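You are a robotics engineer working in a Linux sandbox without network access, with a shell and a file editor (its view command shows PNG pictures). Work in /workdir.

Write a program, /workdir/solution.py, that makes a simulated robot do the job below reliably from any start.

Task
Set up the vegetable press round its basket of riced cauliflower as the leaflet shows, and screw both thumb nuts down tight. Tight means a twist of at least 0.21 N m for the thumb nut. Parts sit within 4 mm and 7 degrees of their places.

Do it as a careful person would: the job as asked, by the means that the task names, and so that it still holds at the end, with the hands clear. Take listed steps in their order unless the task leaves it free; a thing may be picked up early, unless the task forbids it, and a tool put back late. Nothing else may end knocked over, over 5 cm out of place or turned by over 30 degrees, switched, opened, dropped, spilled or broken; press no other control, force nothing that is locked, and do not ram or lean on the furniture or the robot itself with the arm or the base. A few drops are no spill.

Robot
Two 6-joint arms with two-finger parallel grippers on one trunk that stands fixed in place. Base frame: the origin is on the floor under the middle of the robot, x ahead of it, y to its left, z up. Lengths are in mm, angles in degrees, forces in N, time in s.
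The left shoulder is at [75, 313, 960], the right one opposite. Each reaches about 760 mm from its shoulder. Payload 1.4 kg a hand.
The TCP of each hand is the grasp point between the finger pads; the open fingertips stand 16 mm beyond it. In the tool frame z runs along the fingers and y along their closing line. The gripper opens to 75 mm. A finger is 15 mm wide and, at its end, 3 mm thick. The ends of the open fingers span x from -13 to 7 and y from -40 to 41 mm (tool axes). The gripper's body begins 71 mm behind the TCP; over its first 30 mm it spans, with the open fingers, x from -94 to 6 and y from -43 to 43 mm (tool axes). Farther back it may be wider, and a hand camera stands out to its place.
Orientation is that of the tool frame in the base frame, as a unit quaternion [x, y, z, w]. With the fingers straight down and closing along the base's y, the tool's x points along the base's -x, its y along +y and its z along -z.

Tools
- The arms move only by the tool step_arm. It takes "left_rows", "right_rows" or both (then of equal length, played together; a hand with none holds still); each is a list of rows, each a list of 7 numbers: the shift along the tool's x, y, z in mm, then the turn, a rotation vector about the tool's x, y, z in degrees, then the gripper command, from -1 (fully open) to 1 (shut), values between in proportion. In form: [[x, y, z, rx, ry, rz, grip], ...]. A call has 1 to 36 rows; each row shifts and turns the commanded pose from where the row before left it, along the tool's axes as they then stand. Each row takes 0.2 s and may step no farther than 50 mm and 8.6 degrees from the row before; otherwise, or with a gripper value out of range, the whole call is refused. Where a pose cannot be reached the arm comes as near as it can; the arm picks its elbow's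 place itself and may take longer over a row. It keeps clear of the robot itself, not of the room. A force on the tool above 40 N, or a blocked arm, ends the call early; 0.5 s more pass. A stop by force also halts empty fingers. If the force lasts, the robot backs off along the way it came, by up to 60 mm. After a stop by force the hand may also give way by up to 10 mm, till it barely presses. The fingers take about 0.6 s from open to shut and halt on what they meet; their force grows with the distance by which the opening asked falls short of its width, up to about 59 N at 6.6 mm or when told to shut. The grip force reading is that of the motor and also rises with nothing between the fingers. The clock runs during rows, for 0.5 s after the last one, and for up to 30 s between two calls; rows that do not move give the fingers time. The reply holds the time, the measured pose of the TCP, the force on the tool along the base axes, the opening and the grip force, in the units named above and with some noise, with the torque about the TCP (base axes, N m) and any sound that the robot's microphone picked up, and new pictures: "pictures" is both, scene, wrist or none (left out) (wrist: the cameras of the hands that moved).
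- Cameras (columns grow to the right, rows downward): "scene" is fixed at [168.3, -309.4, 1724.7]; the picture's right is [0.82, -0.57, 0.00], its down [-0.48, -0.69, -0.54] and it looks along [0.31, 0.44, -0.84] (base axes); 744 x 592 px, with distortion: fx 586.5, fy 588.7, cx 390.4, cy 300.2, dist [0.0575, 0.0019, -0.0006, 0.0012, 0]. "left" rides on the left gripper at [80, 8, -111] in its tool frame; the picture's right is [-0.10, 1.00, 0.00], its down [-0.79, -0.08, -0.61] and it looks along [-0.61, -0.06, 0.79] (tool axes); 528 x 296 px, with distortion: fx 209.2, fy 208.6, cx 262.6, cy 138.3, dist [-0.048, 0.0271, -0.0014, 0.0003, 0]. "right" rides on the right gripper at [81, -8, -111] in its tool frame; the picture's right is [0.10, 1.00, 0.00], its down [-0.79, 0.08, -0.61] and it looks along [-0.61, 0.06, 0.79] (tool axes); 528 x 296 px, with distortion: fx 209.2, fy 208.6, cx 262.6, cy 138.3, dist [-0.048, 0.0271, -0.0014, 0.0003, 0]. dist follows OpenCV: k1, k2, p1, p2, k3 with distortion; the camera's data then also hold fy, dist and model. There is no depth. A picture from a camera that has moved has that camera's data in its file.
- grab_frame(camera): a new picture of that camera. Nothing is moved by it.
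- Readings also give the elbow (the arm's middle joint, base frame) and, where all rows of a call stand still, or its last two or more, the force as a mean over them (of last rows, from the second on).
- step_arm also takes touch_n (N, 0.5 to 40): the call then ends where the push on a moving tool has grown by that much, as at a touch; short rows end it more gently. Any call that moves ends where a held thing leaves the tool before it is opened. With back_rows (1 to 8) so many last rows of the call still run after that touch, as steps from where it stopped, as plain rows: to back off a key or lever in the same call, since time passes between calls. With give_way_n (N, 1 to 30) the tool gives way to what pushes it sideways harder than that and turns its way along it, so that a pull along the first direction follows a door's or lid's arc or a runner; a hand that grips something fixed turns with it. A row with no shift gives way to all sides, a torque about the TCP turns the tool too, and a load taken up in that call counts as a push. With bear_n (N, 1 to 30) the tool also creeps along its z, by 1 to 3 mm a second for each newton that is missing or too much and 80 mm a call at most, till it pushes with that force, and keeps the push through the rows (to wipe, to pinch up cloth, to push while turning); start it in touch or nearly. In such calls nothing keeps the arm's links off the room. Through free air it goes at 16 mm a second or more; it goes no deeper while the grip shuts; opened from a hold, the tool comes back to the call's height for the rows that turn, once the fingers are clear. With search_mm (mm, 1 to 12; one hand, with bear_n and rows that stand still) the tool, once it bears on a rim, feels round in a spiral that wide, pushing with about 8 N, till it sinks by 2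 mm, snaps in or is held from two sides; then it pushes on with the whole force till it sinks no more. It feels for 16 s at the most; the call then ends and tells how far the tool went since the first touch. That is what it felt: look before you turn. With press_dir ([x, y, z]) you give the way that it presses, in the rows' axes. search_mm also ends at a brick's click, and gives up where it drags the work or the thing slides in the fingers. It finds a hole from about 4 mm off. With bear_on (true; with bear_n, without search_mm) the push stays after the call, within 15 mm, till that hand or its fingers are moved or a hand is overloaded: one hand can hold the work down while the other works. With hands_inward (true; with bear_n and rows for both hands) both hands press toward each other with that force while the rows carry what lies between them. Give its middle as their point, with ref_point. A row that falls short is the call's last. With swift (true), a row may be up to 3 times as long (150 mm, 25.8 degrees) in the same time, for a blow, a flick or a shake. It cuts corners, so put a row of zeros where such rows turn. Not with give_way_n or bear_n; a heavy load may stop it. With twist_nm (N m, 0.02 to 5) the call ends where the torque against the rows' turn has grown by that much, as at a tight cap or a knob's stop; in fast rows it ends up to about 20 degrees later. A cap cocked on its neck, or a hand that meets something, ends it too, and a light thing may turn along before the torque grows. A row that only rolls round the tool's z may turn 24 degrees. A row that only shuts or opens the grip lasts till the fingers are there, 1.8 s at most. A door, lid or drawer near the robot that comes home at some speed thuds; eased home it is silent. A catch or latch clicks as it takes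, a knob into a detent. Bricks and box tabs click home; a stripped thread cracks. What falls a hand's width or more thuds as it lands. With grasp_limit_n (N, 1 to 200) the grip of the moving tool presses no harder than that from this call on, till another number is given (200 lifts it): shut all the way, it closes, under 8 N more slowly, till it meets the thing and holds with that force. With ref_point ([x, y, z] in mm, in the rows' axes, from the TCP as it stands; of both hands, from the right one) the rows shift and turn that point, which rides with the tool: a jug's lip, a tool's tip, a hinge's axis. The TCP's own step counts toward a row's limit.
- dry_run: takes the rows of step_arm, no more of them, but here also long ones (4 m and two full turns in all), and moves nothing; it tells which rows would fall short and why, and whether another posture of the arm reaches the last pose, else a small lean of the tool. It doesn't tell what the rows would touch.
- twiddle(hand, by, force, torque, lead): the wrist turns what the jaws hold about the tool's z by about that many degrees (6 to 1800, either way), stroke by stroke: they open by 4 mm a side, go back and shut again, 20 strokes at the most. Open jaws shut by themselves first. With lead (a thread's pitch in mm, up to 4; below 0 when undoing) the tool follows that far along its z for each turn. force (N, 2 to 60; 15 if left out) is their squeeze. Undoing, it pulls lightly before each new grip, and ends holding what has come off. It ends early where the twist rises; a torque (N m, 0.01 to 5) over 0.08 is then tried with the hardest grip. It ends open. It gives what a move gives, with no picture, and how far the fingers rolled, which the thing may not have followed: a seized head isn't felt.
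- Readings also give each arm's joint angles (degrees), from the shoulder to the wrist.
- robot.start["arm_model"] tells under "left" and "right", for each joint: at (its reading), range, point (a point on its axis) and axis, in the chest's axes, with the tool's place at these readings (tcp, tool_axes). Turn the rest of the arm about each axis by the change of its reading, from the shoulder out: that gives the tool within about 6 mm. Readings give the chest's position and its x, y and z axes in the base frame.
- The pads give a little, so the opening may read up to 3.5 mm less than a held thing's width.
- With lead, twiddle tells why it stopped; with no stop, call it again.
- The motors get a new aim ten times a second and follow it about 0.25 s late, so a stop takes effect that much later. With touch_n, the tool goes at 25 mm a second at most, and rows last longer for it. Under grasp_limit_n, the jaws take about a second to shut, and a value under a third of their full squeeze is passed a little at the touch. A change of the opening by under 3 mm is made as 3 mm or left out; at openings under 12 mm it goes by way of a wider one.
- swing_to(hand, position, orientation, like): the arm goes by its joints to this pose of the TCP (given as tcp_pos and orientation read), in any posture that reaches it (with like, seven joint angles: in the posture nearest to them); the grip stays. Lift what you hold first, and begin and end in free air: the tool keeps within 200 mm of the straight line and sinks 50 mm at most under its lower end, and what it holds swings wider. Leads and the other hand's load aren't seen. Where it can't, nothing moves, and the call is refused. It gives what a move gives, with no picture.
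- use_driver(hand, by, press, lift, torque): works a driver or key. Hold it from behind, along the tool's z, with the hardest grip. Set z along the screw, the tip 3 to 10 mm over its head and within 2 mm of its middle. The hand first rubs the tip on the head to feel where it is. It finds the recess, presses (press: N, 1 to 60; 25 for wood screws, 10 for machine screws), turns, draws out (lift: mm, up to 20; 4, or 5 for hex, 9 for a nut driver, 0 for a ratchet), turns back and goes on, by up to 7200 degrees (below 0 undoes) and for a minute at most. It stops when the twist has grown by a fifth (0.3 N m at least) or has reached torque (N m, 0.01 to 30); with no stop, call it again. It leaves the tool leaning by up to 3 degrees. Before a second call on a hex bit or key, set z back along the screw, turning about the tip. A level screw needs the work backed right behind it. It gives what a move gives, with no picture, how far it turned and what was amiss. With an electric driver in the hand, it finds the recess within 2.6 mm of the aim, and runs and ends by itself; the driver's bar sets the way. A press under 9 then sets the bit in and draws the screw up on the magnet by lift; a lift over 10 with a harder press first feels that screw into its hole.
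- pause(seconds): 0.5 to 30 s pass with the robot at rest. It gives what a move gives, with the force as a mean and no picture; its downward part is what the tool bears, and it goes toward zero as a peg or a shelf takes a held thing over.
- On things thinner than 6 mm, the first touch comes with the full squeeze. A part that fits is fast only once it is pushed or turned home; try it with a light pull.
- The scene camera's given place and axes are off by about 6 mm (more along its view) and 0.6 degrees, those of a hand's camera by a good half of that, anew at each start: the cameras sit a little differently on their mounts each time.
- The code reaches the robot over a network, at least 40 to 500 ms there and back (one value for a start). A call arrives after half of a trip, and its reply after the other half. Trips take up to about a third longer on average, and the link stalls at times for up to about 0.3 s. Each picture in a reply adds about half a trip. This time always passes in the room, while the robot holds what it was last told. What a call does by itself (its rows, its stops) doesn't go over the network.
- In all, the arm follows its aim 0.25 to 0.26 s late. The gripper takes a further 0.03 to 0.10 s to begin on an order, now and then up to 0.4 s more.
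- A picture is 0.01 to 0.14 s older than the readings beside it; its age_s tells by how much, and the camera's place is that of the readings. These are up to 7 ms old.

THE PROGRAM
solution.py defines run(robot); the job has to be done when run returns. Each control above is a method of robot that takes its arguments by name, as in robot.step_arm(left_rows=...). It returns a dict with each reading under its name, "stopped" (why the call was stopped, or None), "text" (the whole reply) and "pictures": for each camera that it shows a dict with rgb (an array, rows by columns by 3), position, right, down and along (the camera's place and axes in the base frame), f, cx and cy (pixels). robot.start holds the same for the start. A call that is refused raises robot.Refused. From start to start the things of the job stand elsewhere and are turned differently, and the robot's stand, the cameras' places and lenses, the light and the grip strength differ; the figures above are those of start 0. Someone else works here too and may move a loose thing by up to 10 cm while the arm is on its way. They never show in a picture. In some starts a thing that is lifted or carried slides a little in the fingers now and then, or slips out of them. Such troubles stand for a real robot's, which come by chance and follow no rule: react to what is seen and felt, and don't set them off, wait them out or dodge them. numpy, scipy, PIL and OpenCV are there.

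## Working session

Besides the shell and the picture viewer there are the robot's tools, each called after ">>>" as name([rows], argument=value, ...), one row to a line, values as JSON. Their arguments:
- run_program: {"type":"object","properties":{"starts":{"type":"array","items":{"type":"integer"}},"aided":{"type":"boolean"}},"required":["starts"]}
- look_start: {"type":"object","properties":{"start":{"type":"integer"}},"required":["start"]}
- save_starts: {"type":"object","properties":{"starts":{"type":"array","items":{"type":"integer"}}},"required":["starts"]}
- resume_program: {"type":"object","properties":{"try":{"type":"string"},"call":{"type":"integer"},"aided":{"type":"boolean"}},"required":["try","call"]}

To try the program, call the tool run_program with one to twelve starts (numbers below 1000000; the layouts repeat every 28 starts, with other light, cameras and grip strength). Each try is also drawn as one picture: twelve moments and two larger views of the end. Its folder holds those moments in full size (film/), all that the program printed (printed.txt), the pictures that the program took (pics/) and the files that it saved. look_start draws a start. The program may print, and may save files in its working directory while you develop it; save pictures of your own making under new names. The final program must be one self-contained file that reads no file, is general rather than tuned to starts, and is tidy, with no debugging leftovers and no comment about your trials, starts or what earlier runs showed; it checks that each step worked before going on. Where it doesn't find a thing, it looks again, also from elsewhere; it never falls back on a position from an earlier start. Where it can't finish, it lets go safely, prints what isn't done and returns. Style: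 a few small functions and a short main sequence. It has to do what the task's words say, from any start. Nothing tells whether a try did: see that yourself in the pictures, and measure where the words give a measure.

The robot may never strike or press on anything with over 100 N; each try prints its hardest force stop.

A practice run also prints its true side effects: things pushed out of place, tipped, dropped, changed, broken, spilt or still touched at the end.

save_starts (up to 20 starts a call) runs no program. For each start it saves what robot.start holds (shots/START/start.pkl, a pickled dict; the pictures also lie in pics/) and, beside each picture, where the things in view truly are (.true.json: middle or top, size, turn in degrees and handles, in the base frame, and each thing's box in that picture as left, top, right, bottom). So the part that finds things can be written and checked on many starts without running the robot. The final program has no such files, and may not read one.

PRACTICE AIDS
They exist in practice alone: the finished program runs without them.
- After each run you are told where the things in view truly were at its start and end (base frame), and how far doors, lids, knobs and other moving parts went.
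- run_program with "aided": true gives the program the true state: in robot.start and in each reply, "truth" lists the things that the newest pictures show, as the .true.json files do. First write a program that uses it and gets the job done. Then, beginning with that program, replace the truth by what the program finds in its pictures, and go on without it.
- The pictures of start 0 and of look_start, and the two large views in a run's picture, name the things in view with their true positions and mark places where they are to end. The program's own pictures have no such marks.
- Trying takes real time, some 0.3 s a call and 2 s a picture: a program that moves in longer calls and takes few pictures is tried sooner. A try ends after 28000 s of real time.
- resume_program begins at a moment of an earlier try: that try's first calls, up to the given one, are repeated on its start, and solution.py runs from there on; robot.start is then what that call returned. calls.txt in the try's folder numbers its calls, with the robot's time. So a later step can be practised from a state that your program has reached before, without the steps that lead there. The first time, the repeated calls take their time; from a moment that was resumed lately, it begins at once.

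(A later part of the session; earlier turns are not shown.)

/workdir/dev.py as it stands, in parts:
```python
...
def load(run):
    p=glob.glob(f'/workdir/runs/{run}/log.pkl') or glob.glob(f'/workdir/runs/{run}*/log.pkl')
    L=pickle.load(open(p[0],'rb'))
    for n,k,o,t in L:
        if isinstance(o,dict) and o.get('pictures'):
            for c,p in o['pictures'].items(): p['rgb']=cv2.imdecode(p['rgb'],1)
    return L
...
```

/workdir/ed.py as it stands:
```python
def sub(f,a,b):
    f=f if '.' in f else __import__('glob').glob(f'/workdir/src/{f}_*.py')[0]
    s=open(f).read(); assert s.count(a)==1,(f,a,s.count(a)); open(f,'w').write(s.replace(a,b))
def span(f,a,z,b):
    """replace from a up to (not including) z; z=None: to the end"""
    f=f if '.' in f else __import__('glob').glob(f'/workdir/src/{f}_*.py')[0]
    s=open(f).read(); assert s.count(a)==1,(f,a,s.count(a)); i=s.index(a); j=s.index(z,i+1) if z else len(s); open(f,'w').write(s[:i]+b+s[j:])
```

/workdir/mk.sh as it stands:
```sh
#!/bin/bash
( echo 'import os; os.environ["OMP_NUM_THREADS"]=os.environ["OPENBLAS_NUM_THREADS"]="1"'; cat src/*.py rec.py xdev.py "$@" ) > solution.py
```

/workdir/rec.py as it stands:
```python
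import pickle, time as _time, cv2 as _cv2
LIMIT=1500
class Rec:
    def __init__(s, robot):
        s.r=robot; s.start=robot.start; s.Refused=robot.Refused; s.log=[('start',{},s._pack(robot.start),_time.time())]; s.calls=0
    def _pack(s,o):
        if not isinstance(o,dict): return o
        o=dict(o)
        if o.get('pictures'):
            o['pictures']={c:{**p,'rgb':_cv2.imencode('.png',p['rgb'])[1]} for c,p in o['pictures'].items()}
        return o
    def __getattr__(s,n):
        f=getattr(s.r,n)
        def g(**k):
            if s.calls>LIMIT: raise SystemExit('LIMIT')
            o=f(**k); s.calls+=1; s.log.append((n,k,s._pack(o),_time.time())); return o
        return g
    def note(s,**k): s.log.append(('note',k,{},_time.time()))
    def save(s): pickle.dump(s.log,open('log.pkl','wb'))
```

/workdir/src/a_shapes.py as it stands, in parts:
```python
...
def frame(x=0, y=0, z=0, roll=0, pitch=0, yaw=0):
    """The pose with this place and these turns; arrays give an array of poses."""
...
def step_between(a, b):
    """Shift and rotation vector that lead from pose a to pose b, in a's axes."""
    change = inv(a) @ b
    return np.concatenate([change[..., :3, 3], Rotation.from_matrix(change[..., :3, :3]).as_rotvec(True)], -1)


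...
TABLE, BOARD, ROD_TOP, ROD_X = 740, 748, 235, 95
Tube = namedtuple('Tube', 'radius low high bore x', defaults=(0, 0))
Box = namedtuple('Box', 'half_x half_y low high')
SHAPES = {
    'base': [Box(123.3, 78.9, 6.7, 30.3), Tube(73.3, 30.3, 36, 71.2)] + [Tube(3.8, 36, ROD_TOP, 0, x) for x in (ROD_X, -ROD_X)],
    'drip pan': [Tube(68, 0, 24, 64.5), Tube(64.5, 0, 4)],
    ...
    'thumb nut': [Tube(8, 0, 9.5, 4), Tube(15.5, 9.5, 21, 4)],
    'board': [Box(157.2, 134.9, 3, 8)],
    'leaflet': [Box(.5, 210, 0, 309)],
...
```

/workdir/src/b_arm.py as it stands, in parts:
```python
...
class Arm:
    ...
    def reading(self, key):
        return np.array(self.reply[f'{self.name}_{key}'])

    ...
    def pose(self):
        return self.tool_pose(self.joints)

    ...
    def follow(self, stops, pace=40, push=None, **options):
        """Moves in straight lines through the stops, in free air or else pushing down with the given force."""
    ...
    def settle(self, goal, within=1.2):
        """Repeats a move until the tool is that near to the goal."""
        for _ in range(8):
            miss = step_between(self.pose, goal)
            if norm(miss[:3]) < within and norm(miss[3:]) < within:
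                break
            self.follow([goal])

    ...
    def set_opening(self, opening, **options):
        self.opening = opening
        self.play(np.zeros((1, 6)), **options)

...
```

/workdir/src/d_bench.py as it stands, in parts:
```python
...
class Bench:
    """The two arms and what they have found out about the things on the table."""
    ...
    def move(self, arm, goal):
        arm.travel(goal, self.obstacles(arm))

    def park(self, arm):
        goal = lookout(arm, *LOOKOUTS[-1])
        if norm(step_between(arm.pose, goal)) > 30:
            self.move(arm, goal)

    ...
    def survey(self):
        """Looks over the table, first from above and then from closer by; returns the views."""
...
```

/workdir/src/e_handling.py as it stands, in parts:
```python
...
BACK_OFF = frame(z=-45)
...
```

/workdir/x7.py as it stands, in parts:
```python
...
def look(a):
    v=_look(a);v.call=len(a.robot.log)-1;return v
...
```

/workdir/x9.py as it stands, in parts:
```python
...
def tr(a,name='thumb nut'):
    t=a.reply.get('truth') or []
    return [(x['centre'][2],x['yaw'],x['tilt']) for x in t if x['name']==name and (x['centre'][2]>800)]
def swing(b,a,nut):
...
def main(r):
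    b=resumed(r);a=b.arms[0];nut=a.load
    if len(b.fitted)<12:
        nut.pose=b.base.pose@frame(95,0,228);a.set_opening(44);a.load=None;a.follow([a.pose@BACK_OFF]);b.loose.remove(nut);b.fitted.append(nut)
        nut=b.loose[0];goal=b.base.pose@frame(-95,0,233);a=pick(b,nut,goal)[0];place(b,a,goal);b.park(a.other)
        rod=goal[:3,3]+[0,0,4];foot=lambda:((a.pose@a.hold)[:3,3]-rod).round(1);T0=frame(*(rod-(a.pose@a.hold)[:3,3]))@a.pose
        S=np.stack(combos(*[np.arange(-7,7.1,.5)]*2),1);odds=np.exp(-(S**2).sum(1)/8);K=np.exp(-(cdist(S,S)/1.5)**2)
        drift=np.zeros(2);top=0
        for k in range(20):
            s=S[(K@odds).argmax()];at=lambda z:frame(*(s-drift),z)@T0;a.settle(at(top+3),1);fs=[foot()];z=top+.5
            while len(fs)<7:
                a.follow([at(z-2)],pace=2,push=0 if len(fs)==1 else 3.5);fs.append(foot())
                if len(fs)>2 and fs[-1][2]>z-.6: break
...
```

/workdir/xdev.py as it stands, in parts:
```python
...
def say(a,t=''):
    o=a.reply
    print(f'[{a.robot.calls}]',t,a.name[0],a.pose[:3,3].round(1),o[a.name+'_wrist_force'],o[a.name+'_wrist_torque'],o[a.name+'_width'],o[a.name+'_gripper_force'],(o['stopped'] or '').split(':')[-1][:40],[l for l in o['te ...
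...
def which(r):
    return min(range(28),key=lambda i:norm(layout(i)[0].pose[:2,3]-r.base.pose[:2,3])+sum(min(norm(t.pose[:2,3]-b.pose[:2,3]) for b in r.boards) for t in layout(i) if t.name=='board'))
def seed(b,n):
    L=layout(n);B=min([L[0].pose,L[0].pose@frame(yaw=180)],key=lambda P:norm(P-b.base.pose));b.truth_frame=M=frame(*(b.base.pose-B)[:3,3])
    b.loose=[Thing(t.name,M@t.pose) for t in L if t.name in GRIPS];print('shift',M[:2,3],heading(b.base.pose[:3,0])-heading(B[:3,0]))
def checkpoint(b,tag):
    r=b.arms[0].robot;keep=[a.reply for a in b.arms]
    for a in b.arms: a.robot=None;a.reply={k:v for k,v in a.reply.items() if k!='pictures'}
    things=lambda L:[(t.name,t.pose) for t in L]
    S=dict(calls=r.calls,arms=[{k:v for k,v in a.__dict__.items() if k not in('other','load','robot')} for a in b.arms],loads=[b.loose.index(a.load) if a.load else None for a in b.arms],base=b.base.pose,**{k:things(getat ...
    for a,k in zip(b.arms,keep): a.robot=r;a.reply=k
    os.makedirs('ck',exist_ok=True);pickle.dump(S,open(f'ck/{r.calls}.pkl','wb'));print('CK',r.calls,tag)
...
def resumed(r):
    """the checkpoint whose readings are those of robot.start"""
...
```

>>> resume_program(try="020_start1", call=570, aided=true)

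```text
start 1: the program crashed; ended at 920 s after 64 calls; force stops 0; side effects: none; picture: runs/022_start1/film.png
truly, at the start (base frame, mm): press base middle [387.0, 136.0, 857.0], turned -163.0 degrees; drip pan middle [418.0, 478.0, 760.0], turned -83.0 degrees; drain grid middle [197.0, 507.0, 760.0], turned 146.0 degrees; press basket middle [521.0, -193.0, 785.0], turned -73.0 degrees; press plate middle [351.0, -166.0, 765.0], turned -84.0 degrees; pusher block middle [247.0, 306.0, 778.0], turned -83.0 degrees; cross bar middle [383.0, -334.0, 755.0], turned -88.0 degrees; spring middle [459.0, 305.0, 766.0], turned 94.0 degrees; spring collar middle [394.0, 299.0, 752.0], turned 45.0 degrees; spring middle [642.0, -45.0, 758.0], turned 20.0 degrees; spring collar middle [435.0, -22.0, 750.0], turned 90.0 degrees; thumb nut middle [327.0, 311.0, 758.0], turned -83.0 degrees; thumb nut middle [269.0, -48.0, 758.0], turned 10.0 degrees; parts board middle [345.0, 414.0, 751.0], turned -83.0 degrees; parts board middle [416.0, -165.0, 751.0], turned -84.0 degrees; press leaflet middle [620.0, 486.0, 873.0], turned -82.0 degrees
truly, at the end (base frame, mm): press base middle [387.0, 136.0, 857.0], turned -163.0 degrees; drip pan middle [387.0, 137.0, 782.0], turned -102.0 degrees; drain grid middle [386.0, 138.0, 786.0], turned 45.0 degrees; press basket middle [387.0, 138.0, 817.0], turned -46.0 degrees; press plate middle [386.0, 137.0, 847.0], turned -83.0 degrees; pusher block middle [386.0, 138.0, 870.0], turned 136.0 degrees; cross bar middle [387.0, 136.0, 909.0], turned 17.0 degrees; spring middle [478.0, 163.0, 936.0], turned 141.0 degrees; spring collar middle [478.0, 163.0, 958.0], turned -24.0 degrees; spring middle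 [297.0, 109.0, 936.0], turned 53.0 degrees; spring collar middle [296.0, 109.0, 958.0], turned 109.0 degrees; thumb nut middle [478.0, 163.0, 976.0], turned 62.0 degrees; thumb nut middle [296.0, 108.0, 980.0], turned -21.0 degrees; parts board middle [345.0, 414.0, 751.0], turned -83.0 degrees; parts board middle [416.0, -165.0, 751.0], turned -84.0 degrees
resumed 020_start1/ck/570.pkl 0.4
== thumb nut right 30 0.2
  seen 0.45 [ 1.2  -1.13  0.95]
  hover 0.44 [ 1.1  -1.73  1.44]
[584]   at1 [ 0.25  0.12 -0.12] r [261.4 -51.  774.3] [-0.6, -0.5, 2.3] [0.01, 0.05, 0.01] 51.0 0.0  
[585]   shut r [262.2 -50.2 774.4] [-1.1, -0.8, 0.7] [0.01, -0.01, -0.02] 31.5 58.5  
   lift 0.46 [-0.27 -0.89  0.76 -1.8   0.72 -0.  ] 31.5
   over 0.43 [-0.18 -1.    0.44  0.1   0.05 -0.  ] 31.5
   near 0.42 [ 0.12 -0.75  0.3  -0.18 -0.11 -0.  ] 31.5
CK 597 over thumb nut
[0. 0.] [-1.2  1.2  3.9] [-0.3  1.3  0.5] [-0.5  1.8  0.7] [-0.5 -1.4  1.8] [296.0, 114.0, 986.0]
[ 0.5 -0.5] [2.  0.2 5. ] [1.2 0.6 1. ] [1.9 0.1 1.2] [0.5 1.5 4.1] [299.0, 112.0, 986.0]
[-0.5 -1. ] [-0.8 -1.7  3.6] [-0.9 -2.3 -0.5] [-1.5 -4.4 -4.4] [-1.9 -4.1 -4.6] [0.1 1.1 3.8] [296.0, 108.0, 980.0]
[630] caught [-1.7 -4.5 -4.8] r [284.7 106.3 995.6] [-1.4, -2.2, -8.3] [0.27, -0.23, 0.01] 30.6 52.4  
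CK 633 both
Traceback (most recent call last):
  File "solution.py", line 887, in run
    try: main(r)
         ~~~~^^^
  File "solution.py", line 1011, in main
    _,_,a,W=max((len(W),a.side,a,W) for a in b.arms for W in [swing(b,a,nut)]);b.park(a.other);b.move(a,W[0]@BACK_OFF);a.set_opening(44);out=[]
                                                                                               ~~~~~~^^^^^^^^^^^^^^^^^
  File "solution.py", line 704, in move
    arm.travel(goal, self.obstacles(arm))
    ~~~~~~~~~~^^^^^^^^^^^^^^^^^^^^^^^^^^^
  File "solution.py", line 363, in travel
    if self.follow(self.route(goal, obstacles)):
                   ~~~~~~~~~~^^^^^^^^^^^^^^^^^
  File "solution.py", line 326, in route
    raise Failed(f'no free way for the {self.name} arm')
<run_path>.Failed: no free way for the left arm
```

```bash
cd /workdir && python3 - <<'E'
from ed import *
sub('x9.py',"b.move(a,W[0]@BACK_OFF);a.set_opening(44);out=[]","m=len(W)//2;b.move(a,W[m]@frame(z=-25));a.set_opening(44);out=[];a.follow(W[m::-1])")
sub('x9.py',"            a.follow([a.pose@BACK_OFF])\n","            a.follow(list(W[:m])+[W[m]@frame(z=-25)])\n")
E
./mk.sh x7.py x9.py
```

```text
(no output)
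```

>>> resume_program(try="022_start1", call=633, aided=true)

```text
start 1: the program ran to its end; ended at 2532 s after 555 calls; force stops 0; side effects: none; picture: runs/023_start1/film.png
truly, at the start (base frame, mm): press base middle [387.0, 136.0, 857.0], turned -163.0 degrees; drip pan middle [418.0, 478.0, 760.0], turned -83.0 degrees; drain grid middle [197.0, 507.0, 760.0], turned 146.0 degrees; press basket middle [521.0, -193.0, 785.0], turned -73.0 degrees; press plate middle [351.0, -166.0, 765.0], turned -84.0 degrees; pusher block middle [247.0, 306.0, 778.0], turned -83.0 degrees; cross bar middle [383.0, -334.0, 755.0], turned -88.0 degrees; spring middle [459.0, 305.0, 766.0], turned 94.0 degrees; spring collar middle [394.0, 299.0, 752.0], turned 45.0 degrees; spring middle [642.0, -45.0, 758.0], turned 20.0 degrees; spring collar middle [435.0, -22.0, 750.0], turned 90.0 degrees; thumb nut middle [327.0, 311.0, 758.0], turned -83.0 degrees; thumb nut middle [269.0, -48.0, 758.0], turned 10.0 degrees; parts board middle [345.0, 414.0, 751.0], turned -83.0 degrees; parts board middle [416.0, -165.0, 751.0], turned -84.0 degrees; press leaflet middle [620.0, 486.0, 873.0], turned -82.0 degrees
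truly, at the end (base frame, mm): press base middle [388.0, 136.0, 857.0], turned -163.0 degrees; drip pan middle [387.0, 137.0, 782.0], turned -101.0 degrees; drain grid middle [386.0, 138.0, 785.0], turned 47.0 degrees; press basket middle [386.0, 138.0, 816.0], turned -44.0 degrees; press plate middle [385.0, 138.0, 845.0], turned -81.0 degrees; pusher block middle [385.0, 138.0, 868.0], turned 137.0 degrees; cross bar middle [387.0, 137.0, 907.0], turned 18.0 degrees; spring middle [480.0, 165.0, 934.0], turned 140.0 degrees; spring collar middle [480.0, 165.0, 956.0], turned -29.0 degrees; spring middle [297.0, 108.0, 935.0], turned 53.0 degrees; spring collar middle [297.0, 108.0, 957.0], turned 109.0 degrees; thumb nut middle [479.0, 165.0, 971.0], turned -51.0 degrees; thumb nut middle [298.0, 108.0, 972.0], turned -17.0 degrees; parts board middle [345.0, 414.0, 751.0], turned -83.0 degrees; parts board middle [416.0, -165.0, 751.0], turned -84.0 degrees; press leaflet middle [620.0, 486.0, 873.0], turned -82.0 degrees
resumed 022_start1/ck/633.pkl 0.5
0 l 150 25 [0.09, 0.06, 0.07, 0.06, 0.02, 0.01, -0.01] 0.8 [(973.0, 133.0, 0), (980.0, -21.0, 0)] [(909.0, 17.0, 0)] [(935.0, 141.0, 0), (936.0, 53.0, 0)] [(958.0, -24.0, 0), (959.0, 110.0, 0)]
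1 l 240 0 [0.0, 0.06, 0.07, 0.04, 0.02, 0.04, 0.03] 0.4 [(973.0, 133.0, 0), (974.0, -154.0, 0)] [(909.0, 17.0, 0)] [(935.0, 141.0, 0), (936.0, 53.0, 0)] [(958.0, -24.0, 0), (959.0, 110.0, 0)]
CK 737 round
0 l 160 35 [0.01, 0.09, 0.06, 0.34, 0.0, 0.04, 0.02] 10.2 [(971.0, -39.0, 0), (974.0, -153.0, 0)] [(908.0, 17.0, 1)] [(934.0, 139.0, 0)] [(956.0, -28.0, 0)]
1 l 240 0 [0.08, 0.2, 0.29, -0.02, 0.01, 0.0, 0.02] 8.7 [(971.0, -38.0, 0), (972.0, -18.0, 0)] [(907.0, 17.0, 0)] [(934.0, 139.0, 0), (935.0, 52.0, 0)] [(956.0, -28.0, 0), (957.0, 108.0, 0)]
CK 843 round
0 l 160 30 [0.0, 0.0, 0.0, 0.01, 0.04, 0.01, 0.02] 16.0 [(971.0, -48.0, 0), (972.0, -17.0, 0)] [(907.0, 17.0, 0)] [(934.0, 139.0, 0), (935.0, 52.0, 0)] [(956.0, -28.0, 0), (957.0, 109.0, 0)]
1 l 245 5 [0.0, -0.03, 0.01, -0.04, 0.02, -0.03, 0.71] 1.2 [(971.0, -47.0, 0), (972.0, -18.0, 0)] [(907.0, 17.0, 0)] [(934.0, 140.0, 0), (935.0, 52.0, 0)] [(956.0, -28.0, 0), (957.0, 109.0, 0)]
CK 943 round
0 l 160 25 [0.01, -0.04, 0.0, 0.0, -0.02, -0.04, 0.0] 9.9 [(971.0, -50.0, 0), (972.0, -18.0, 0)] [(907.0, 18.0, 0)] [(934.0, 140.0, 0), (935.0, 53.0, 0)] [(956.0, -28.0, 0), (957.0, 109.0, 0)]
CK 997 round
0 l 160 20 [-0.02, 0.02, 0.05, -0.02, 0.01, 0.0, 0.11] -4.6 [(971.0, -51.0, 0), (972.0, -17.0, 0)] [(907.0, 18.0, 0)] [(934.0, 140.0, 0), (935.0, 53.0, 0)] [(956.0, -28.0, 0), (957.0, 109.0, 0)]
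CK 1048 round
0 l 160 20 [0.0, 0.0, 0.0, -0.03, 0.23, 0.03, 0.01] 10.0 [(971.0, -51.0, 0), (972.0, -17.0, 0)] [(907.0, 18.0, 0)] [(934.0, 140.0, 0)] [(956.0, -28.0, 0)]
CK 1100 round
0 l 170 25 [0.02, 0.02, -0.02, 0.0, -0.01, -0.05, -0.01] 0.9 [(971.0, -50.0, 0), (972.0, -17.0, 0)] [(907.0, 18.0, 0)] [(934.0, 140.0, 0), (935.0, 53.0, 0)] [(956.0, -28.0, 0), (957.0, 109.0, 0)]
CK 1158 round
0 l 170 20 [-0.01, 0.02, 0.01, 0.67] -0.2 [(971.0, -51.0, 0), (972.0, -17.0, 0)] [(907.0, 18.0, 0)] [(934.0, 140.0, 0), (935.0, 53.0, 0)] [(956.0, -29.0, 0), (957.0, 109.0, 0)]
CK 1188 round
```

```bash
cd /workdir && python3 - <<'E'
from dev import *
import collections
c=collections.Counter()
for run in ('020_start1','022_start1','023_start1'):
  for n,k,o,t in load(run):
    for l in o.get('text','').split('\n'):
        if l and not l.startswith(('left_','right_','chest','time','left joints','right joints')): c[l[:80]]+=1
print(c.most_common(8))
from ed import *
open('x11.py','w').write('''def main(r):
    b=resumed(r)
    for i,nut in enumerate(b.fitted[-2:]):
        _,_,a,W=max((len(W),a.side,a,W) for a in b.arms for W in [swing(b,a,nut)]);b.park(a.other);m=len(W)//2;b.move(a,W[m]@frame(z=-25));a.set_opening(44);a.follow(W[m::-1])
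        for k in range(7):
            a.settle(W[0],1.5);a.set_opening(0);out=[];s=None
            if i==0:
              for j in range(3,len(W),3):
                a.follow([W[j]],push=0);tq=a.reading('wrist_torque')[2];out.append(float(tq))
                if tq>.12: a.look();out.append(tr(a)[0][1])
                if tq>.5: s=1;break
            else: s=a.follow(W,push=0,twist_nm=.3);say(a)
            dz=frame(z=-len(W)*5/360*1.25);W=dz@W;nut.pose=dz@nut.pose
            a.look();print(i,out,a.reading('wrist_torque'),tr(a))
            a.set_opening(44);j=norm(step_between(W,a.pose),axis=1).argmin();a.follow(W[j::-1],push=0)
            if s and i==0: break
        a.follow(list(W[:m])+[W[m]@frame(z=-25)])
''')
E
./mk.sh x7.py x9.py x11.py
```

```text
[('stopped in row 28 (left hand): the held thing left the tool; the commanded pose ', 16), ('stopped in row 22 (left hand): the held thing left the tool; the commanded pose ', 6), ('stopped in row 29 (left hand): the held thing left the tool; the commanded pose ', 5), ('stopped in row 27 (left hand): the held thing left the tool; the commanded pose ', 4), ('stopped in row 19 (left hand): the held thing left the tool; the commanded pose ', 3), ('stopped in row 34 (left hand): the held thing left the tool; the commanded pose ', 3), ('stopped in row 30 (left hand): the held thing left the tool; the commanded pose ', 2), ('stopped in row 20 (left hand): the held thing left the tool; the commanded pose ', 2)]
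```

>>> resume_program(try="023_start1", call=737, aided=true)

```text
start 1: the program ran to its end; ended at 1446 s after 122 calls; force stops 0; side effects: none; picture: runs/024_start1/film.png
truly, at the start (base frame, mm): press base middle [387.0, 136.0, 857.0], turned -163.0 degrees; drip pan middle [418.0, 478.0, 760.0], turned -83.0 degrees; drain grid middle [197.0, 507.0, 760.0], turned 146.0 degrees; press basket middle [521.0, -193.0, 785.0], turned -73.0 degrees; press plate middle [351.0, -166.0, 765.0], turned -84.0 degrees; pusher block middle [247.0, 306.0, 778.0], turned -83.0 degrees; cross bar middle [383.0, -334.0, 755.0], turned -88.0 degrees; spring middle [459.0, 305.0, 766.0], turned 94.0 degrees; spring collar middle [394.0, 299.0, 752.0], turned 45.0 degrees; spring middle [642.0, -45.0, 758.0], turned 20.0 degrees; spring collar middle [435.0, -22.0, 750.0], turned 90.0 degrees; thumb nut middle [327.0, 311.0, 758.0], turned -83.0 degrees; thumb nut middle [269.0, -48.0, 758.0], turned 10.0 degrees; parts board middle [345.0, 414.0, 751.0], turned -83.0 degrees; parts board middle [416.0, -165.0, 751.0], turned -84.0 degrees; press leaflet middle [620.0, 486.0, 873.0], turned -82.0 degrees
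truly, at the end (base frame, mm): press base middle [387.0, 136.0, 857.0], turned -163.0 degrees; drip pan middle [386.0, 136.0, 782.0], turned -102.0 degrees; drain grid middle [385.0, 137.0, 785.0], turned 46.0 degrees; press basket middle [386.0, 137.0, 816.0], turned -46.0 degrees; press plate middle [385.0, 137.0, 846.0], turned -83.0 degrees; pusher block middle [385.0, 138.0, 869.0], turned 136.0 degrees; cross bar middle [387.0, 136.0, 907.0], turned 16.0 degrees; spring middle [478.0, 163.0, 934.0], turned 138.0 degrees; spring collar middle [478.0, 163.0, 956.0], turned -31.0 degrees; spring middle [296.0, 110.0, 935.0], turned 52.0 degrees; spring collar middle [296.0, 109.0, 958.0], turned 108.0 degrees; thumb nut middle [478.0, 163.0, 971.0], turned -58.0 degrees; thumb nut middle [296.0, 108.0, 973.0], turned 78.0 degrees; parts board middle [416.0, -165.0, 751.0], turned -84.0 degrees; parts board middle [345.0, 414.0, 751.0], turned -83.0 degrees
resumed 023_start1/ck/737.pkl 0.4
0 [0.06, 0.06, 0.01, 0.04, 0.03, 0.07, 0.06, 0.04, 0.09, 0.03] [ 0.03 -0.06  0.03] [(972.0, -16.0, 0), (974.0, -153.0, 0)]
0 [0.09, 0.03, 0.08, 0.08, 0.06, 0.04, 0.09, 0.1, 0.1, 0.09] [0.1  0.27 0.05] [(972.0, -167.0, 0), (974.0, -153.0, 0)]
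0 [0.08, 0.05, 0.11, 0.01, 0.11, 0.08, 0.07, 0.14, 75.0, 0.14, 59.0, 0.13, 44.0] [-0.07  0.32  0.01] [(971.0, 44.0, 0), (974.0, -153.0, 0)]
0 [0.12, 0.1, 0.06, 0.12, 0.15, -29.0, 0.16, -44.0, 0.24, -58.0, 0.6, -58.0] [0.   0.02 0.45] [(971.0, -58.0, 0), (974.0, -153.0, 0)]
[815]  l [283.6 107.3 993.3] [0.1, 0.2, 1.4] [-0.24, -0.45, 0.03] 30.3 58.0  the torque grew by the amount asked; th 
1 [] [-0.24 -0.43  0.03] [(971.0, -58.0, 0), (974.0, 177.0, 0)]
[824]  l [287.6 115.1 992. ] [0.3, -0.1, 0.4] [0.12, 0.31, -0.01] 30.3 57.7  the torque grew by the amount asked; th 
1 [] [0.15 0.36 0.09] [(971.0, -58.0, 0), (974.0, 3.0, 0)]
[831]  l [290.2 111.5 989.5] [0.9, 2.0, -1.1] [-0.2, -0.2, 0.26] 31.5 56.0  
1 [] [-0.32 -0.09  0.18] [(971.0, -58.0, 0), (973.0, 127.0, 0)]
[838]  l [286.7 107.4 991.3] [1.1, -0.6, 1.9] [-0.13, -0.38, -0.01] 30.3 58.0  the torque grew by the amount asked; th 
1 [] [-0.2  -0.47  0.05] [(971.0, -58.0, 0), (973.0, 124.0, 0)]
[845]  l [284.1 108.  990.1] [-0.8, 0.8, 0.0] [-0.47, -0.34, -0.04] 30.3 58.2  the torque grew by the amount asked; th 
1 [] [-0.37 -0.38 -0.02] [(971.0, -58.0, 0), (973.0, 84.0, 0)]
[850]  l [286.9 107.7 987.2] [1.2, 0.8, 1.2] [-0.3, -0.41, -0.05] 30.3 58.1  the torque grew by the amount asked; th 
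1 [] [-0.37 -0.47  0.04] [(971.0, -58.0, 0), (973.0, 82.0, 0)]
[855]  l [286.9 108.5 985.8] [-0.1, -0.9, 1.3] [-0.2, -0.43, -0.03] 30.3 57.8  the torque grew by the amount asked; th 
1 [] [-0.07 -0.27 -0.04] [(971.0, -58.0, 0), (973.0, 78.0, 0)]
```

```bash
cd /workdir && head -6 runs/024_start1/printed.txt
```

```text
resumed 023_start1/ck/737.pkl 0.4
0 [0.06, 0.06, 0.01, 0.04, 0.03, 0.07, 0.06, 0.04, 0.09, 0.03] [ 0.03 -0.06  0.03] [(972.0, -16.0, 0), (974.0, -153.0, 0)]
0 [0.09, 0.03, 0.08, 0.08, 0.06, 0.04, 0.09, 0.1, 0.1, 0.09] [0.1  0.27 0.05] [(972.0, -167.0, 0), (974.0, -153.0, 0)]
0 [0.08, 0.05, 0.11, 0.01, 0.11, 0.08, 0.07, 0.14, 75.0, 0.14, 59.0, 0.13, 44.0] [-0.07  0.32  0.01] [(971.0, 44.0, 0), (974.0, -153.0, 0)]
0 [0.12, 0.1, 0.06, 0.12, 0.15, -29.0, 0.16, -44.0, 0.24, -58.0, 0.6, -58.0] [0.   0.02 0.45] [(971.0, -58.0, 0), (974.0, -153.0, 0)]
[815]  l [283.6 107.3 993.3] [0.1, 0.2, 1.4] [-0.24, -0.45, 0.03] 30.3 58.0  the torque grew by the amount asked; th 
```

```bash
cd /workdir
python3 - <<'E'
from ed import *
sub('a',"[Box(123.3, 78.9, 6.7, 30.3), Tube(73.3, 30.3, 36, 71.2)] + [Tube(3.8, 36, ROD_TOP, 0, x)","[Box(123.3, 78.9, 5.3, 28.9), Tube(73.3, 28.9, 34.6, 71.2)] + [Tube(3.8, 35, ROD_TOP - 1, 0, x)")
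sub('a',"Box(157.2, 134.9, 3, 8)","Box(157.2, 134.9, 1.6, 6.6)")
E
cat > x12.py <<'E'
def main(r):
    b=Bench(r);b.survey();seed(b,which(b));checkpoint(b,'survey')
E
./mk.sh x12.py; grep -h "thud\|heard\|sound" runs/01*/printed.txt | head -3 | cut -c1-250; grep -h "shut" runs/01[1-5]*/printed.txt | awk '{print $(NF)}' | sort -n | uniq -c | head -5
```

```text
     18 limit
      1 37.5
      1 37.7
      3 38.0
      1 38.1
```

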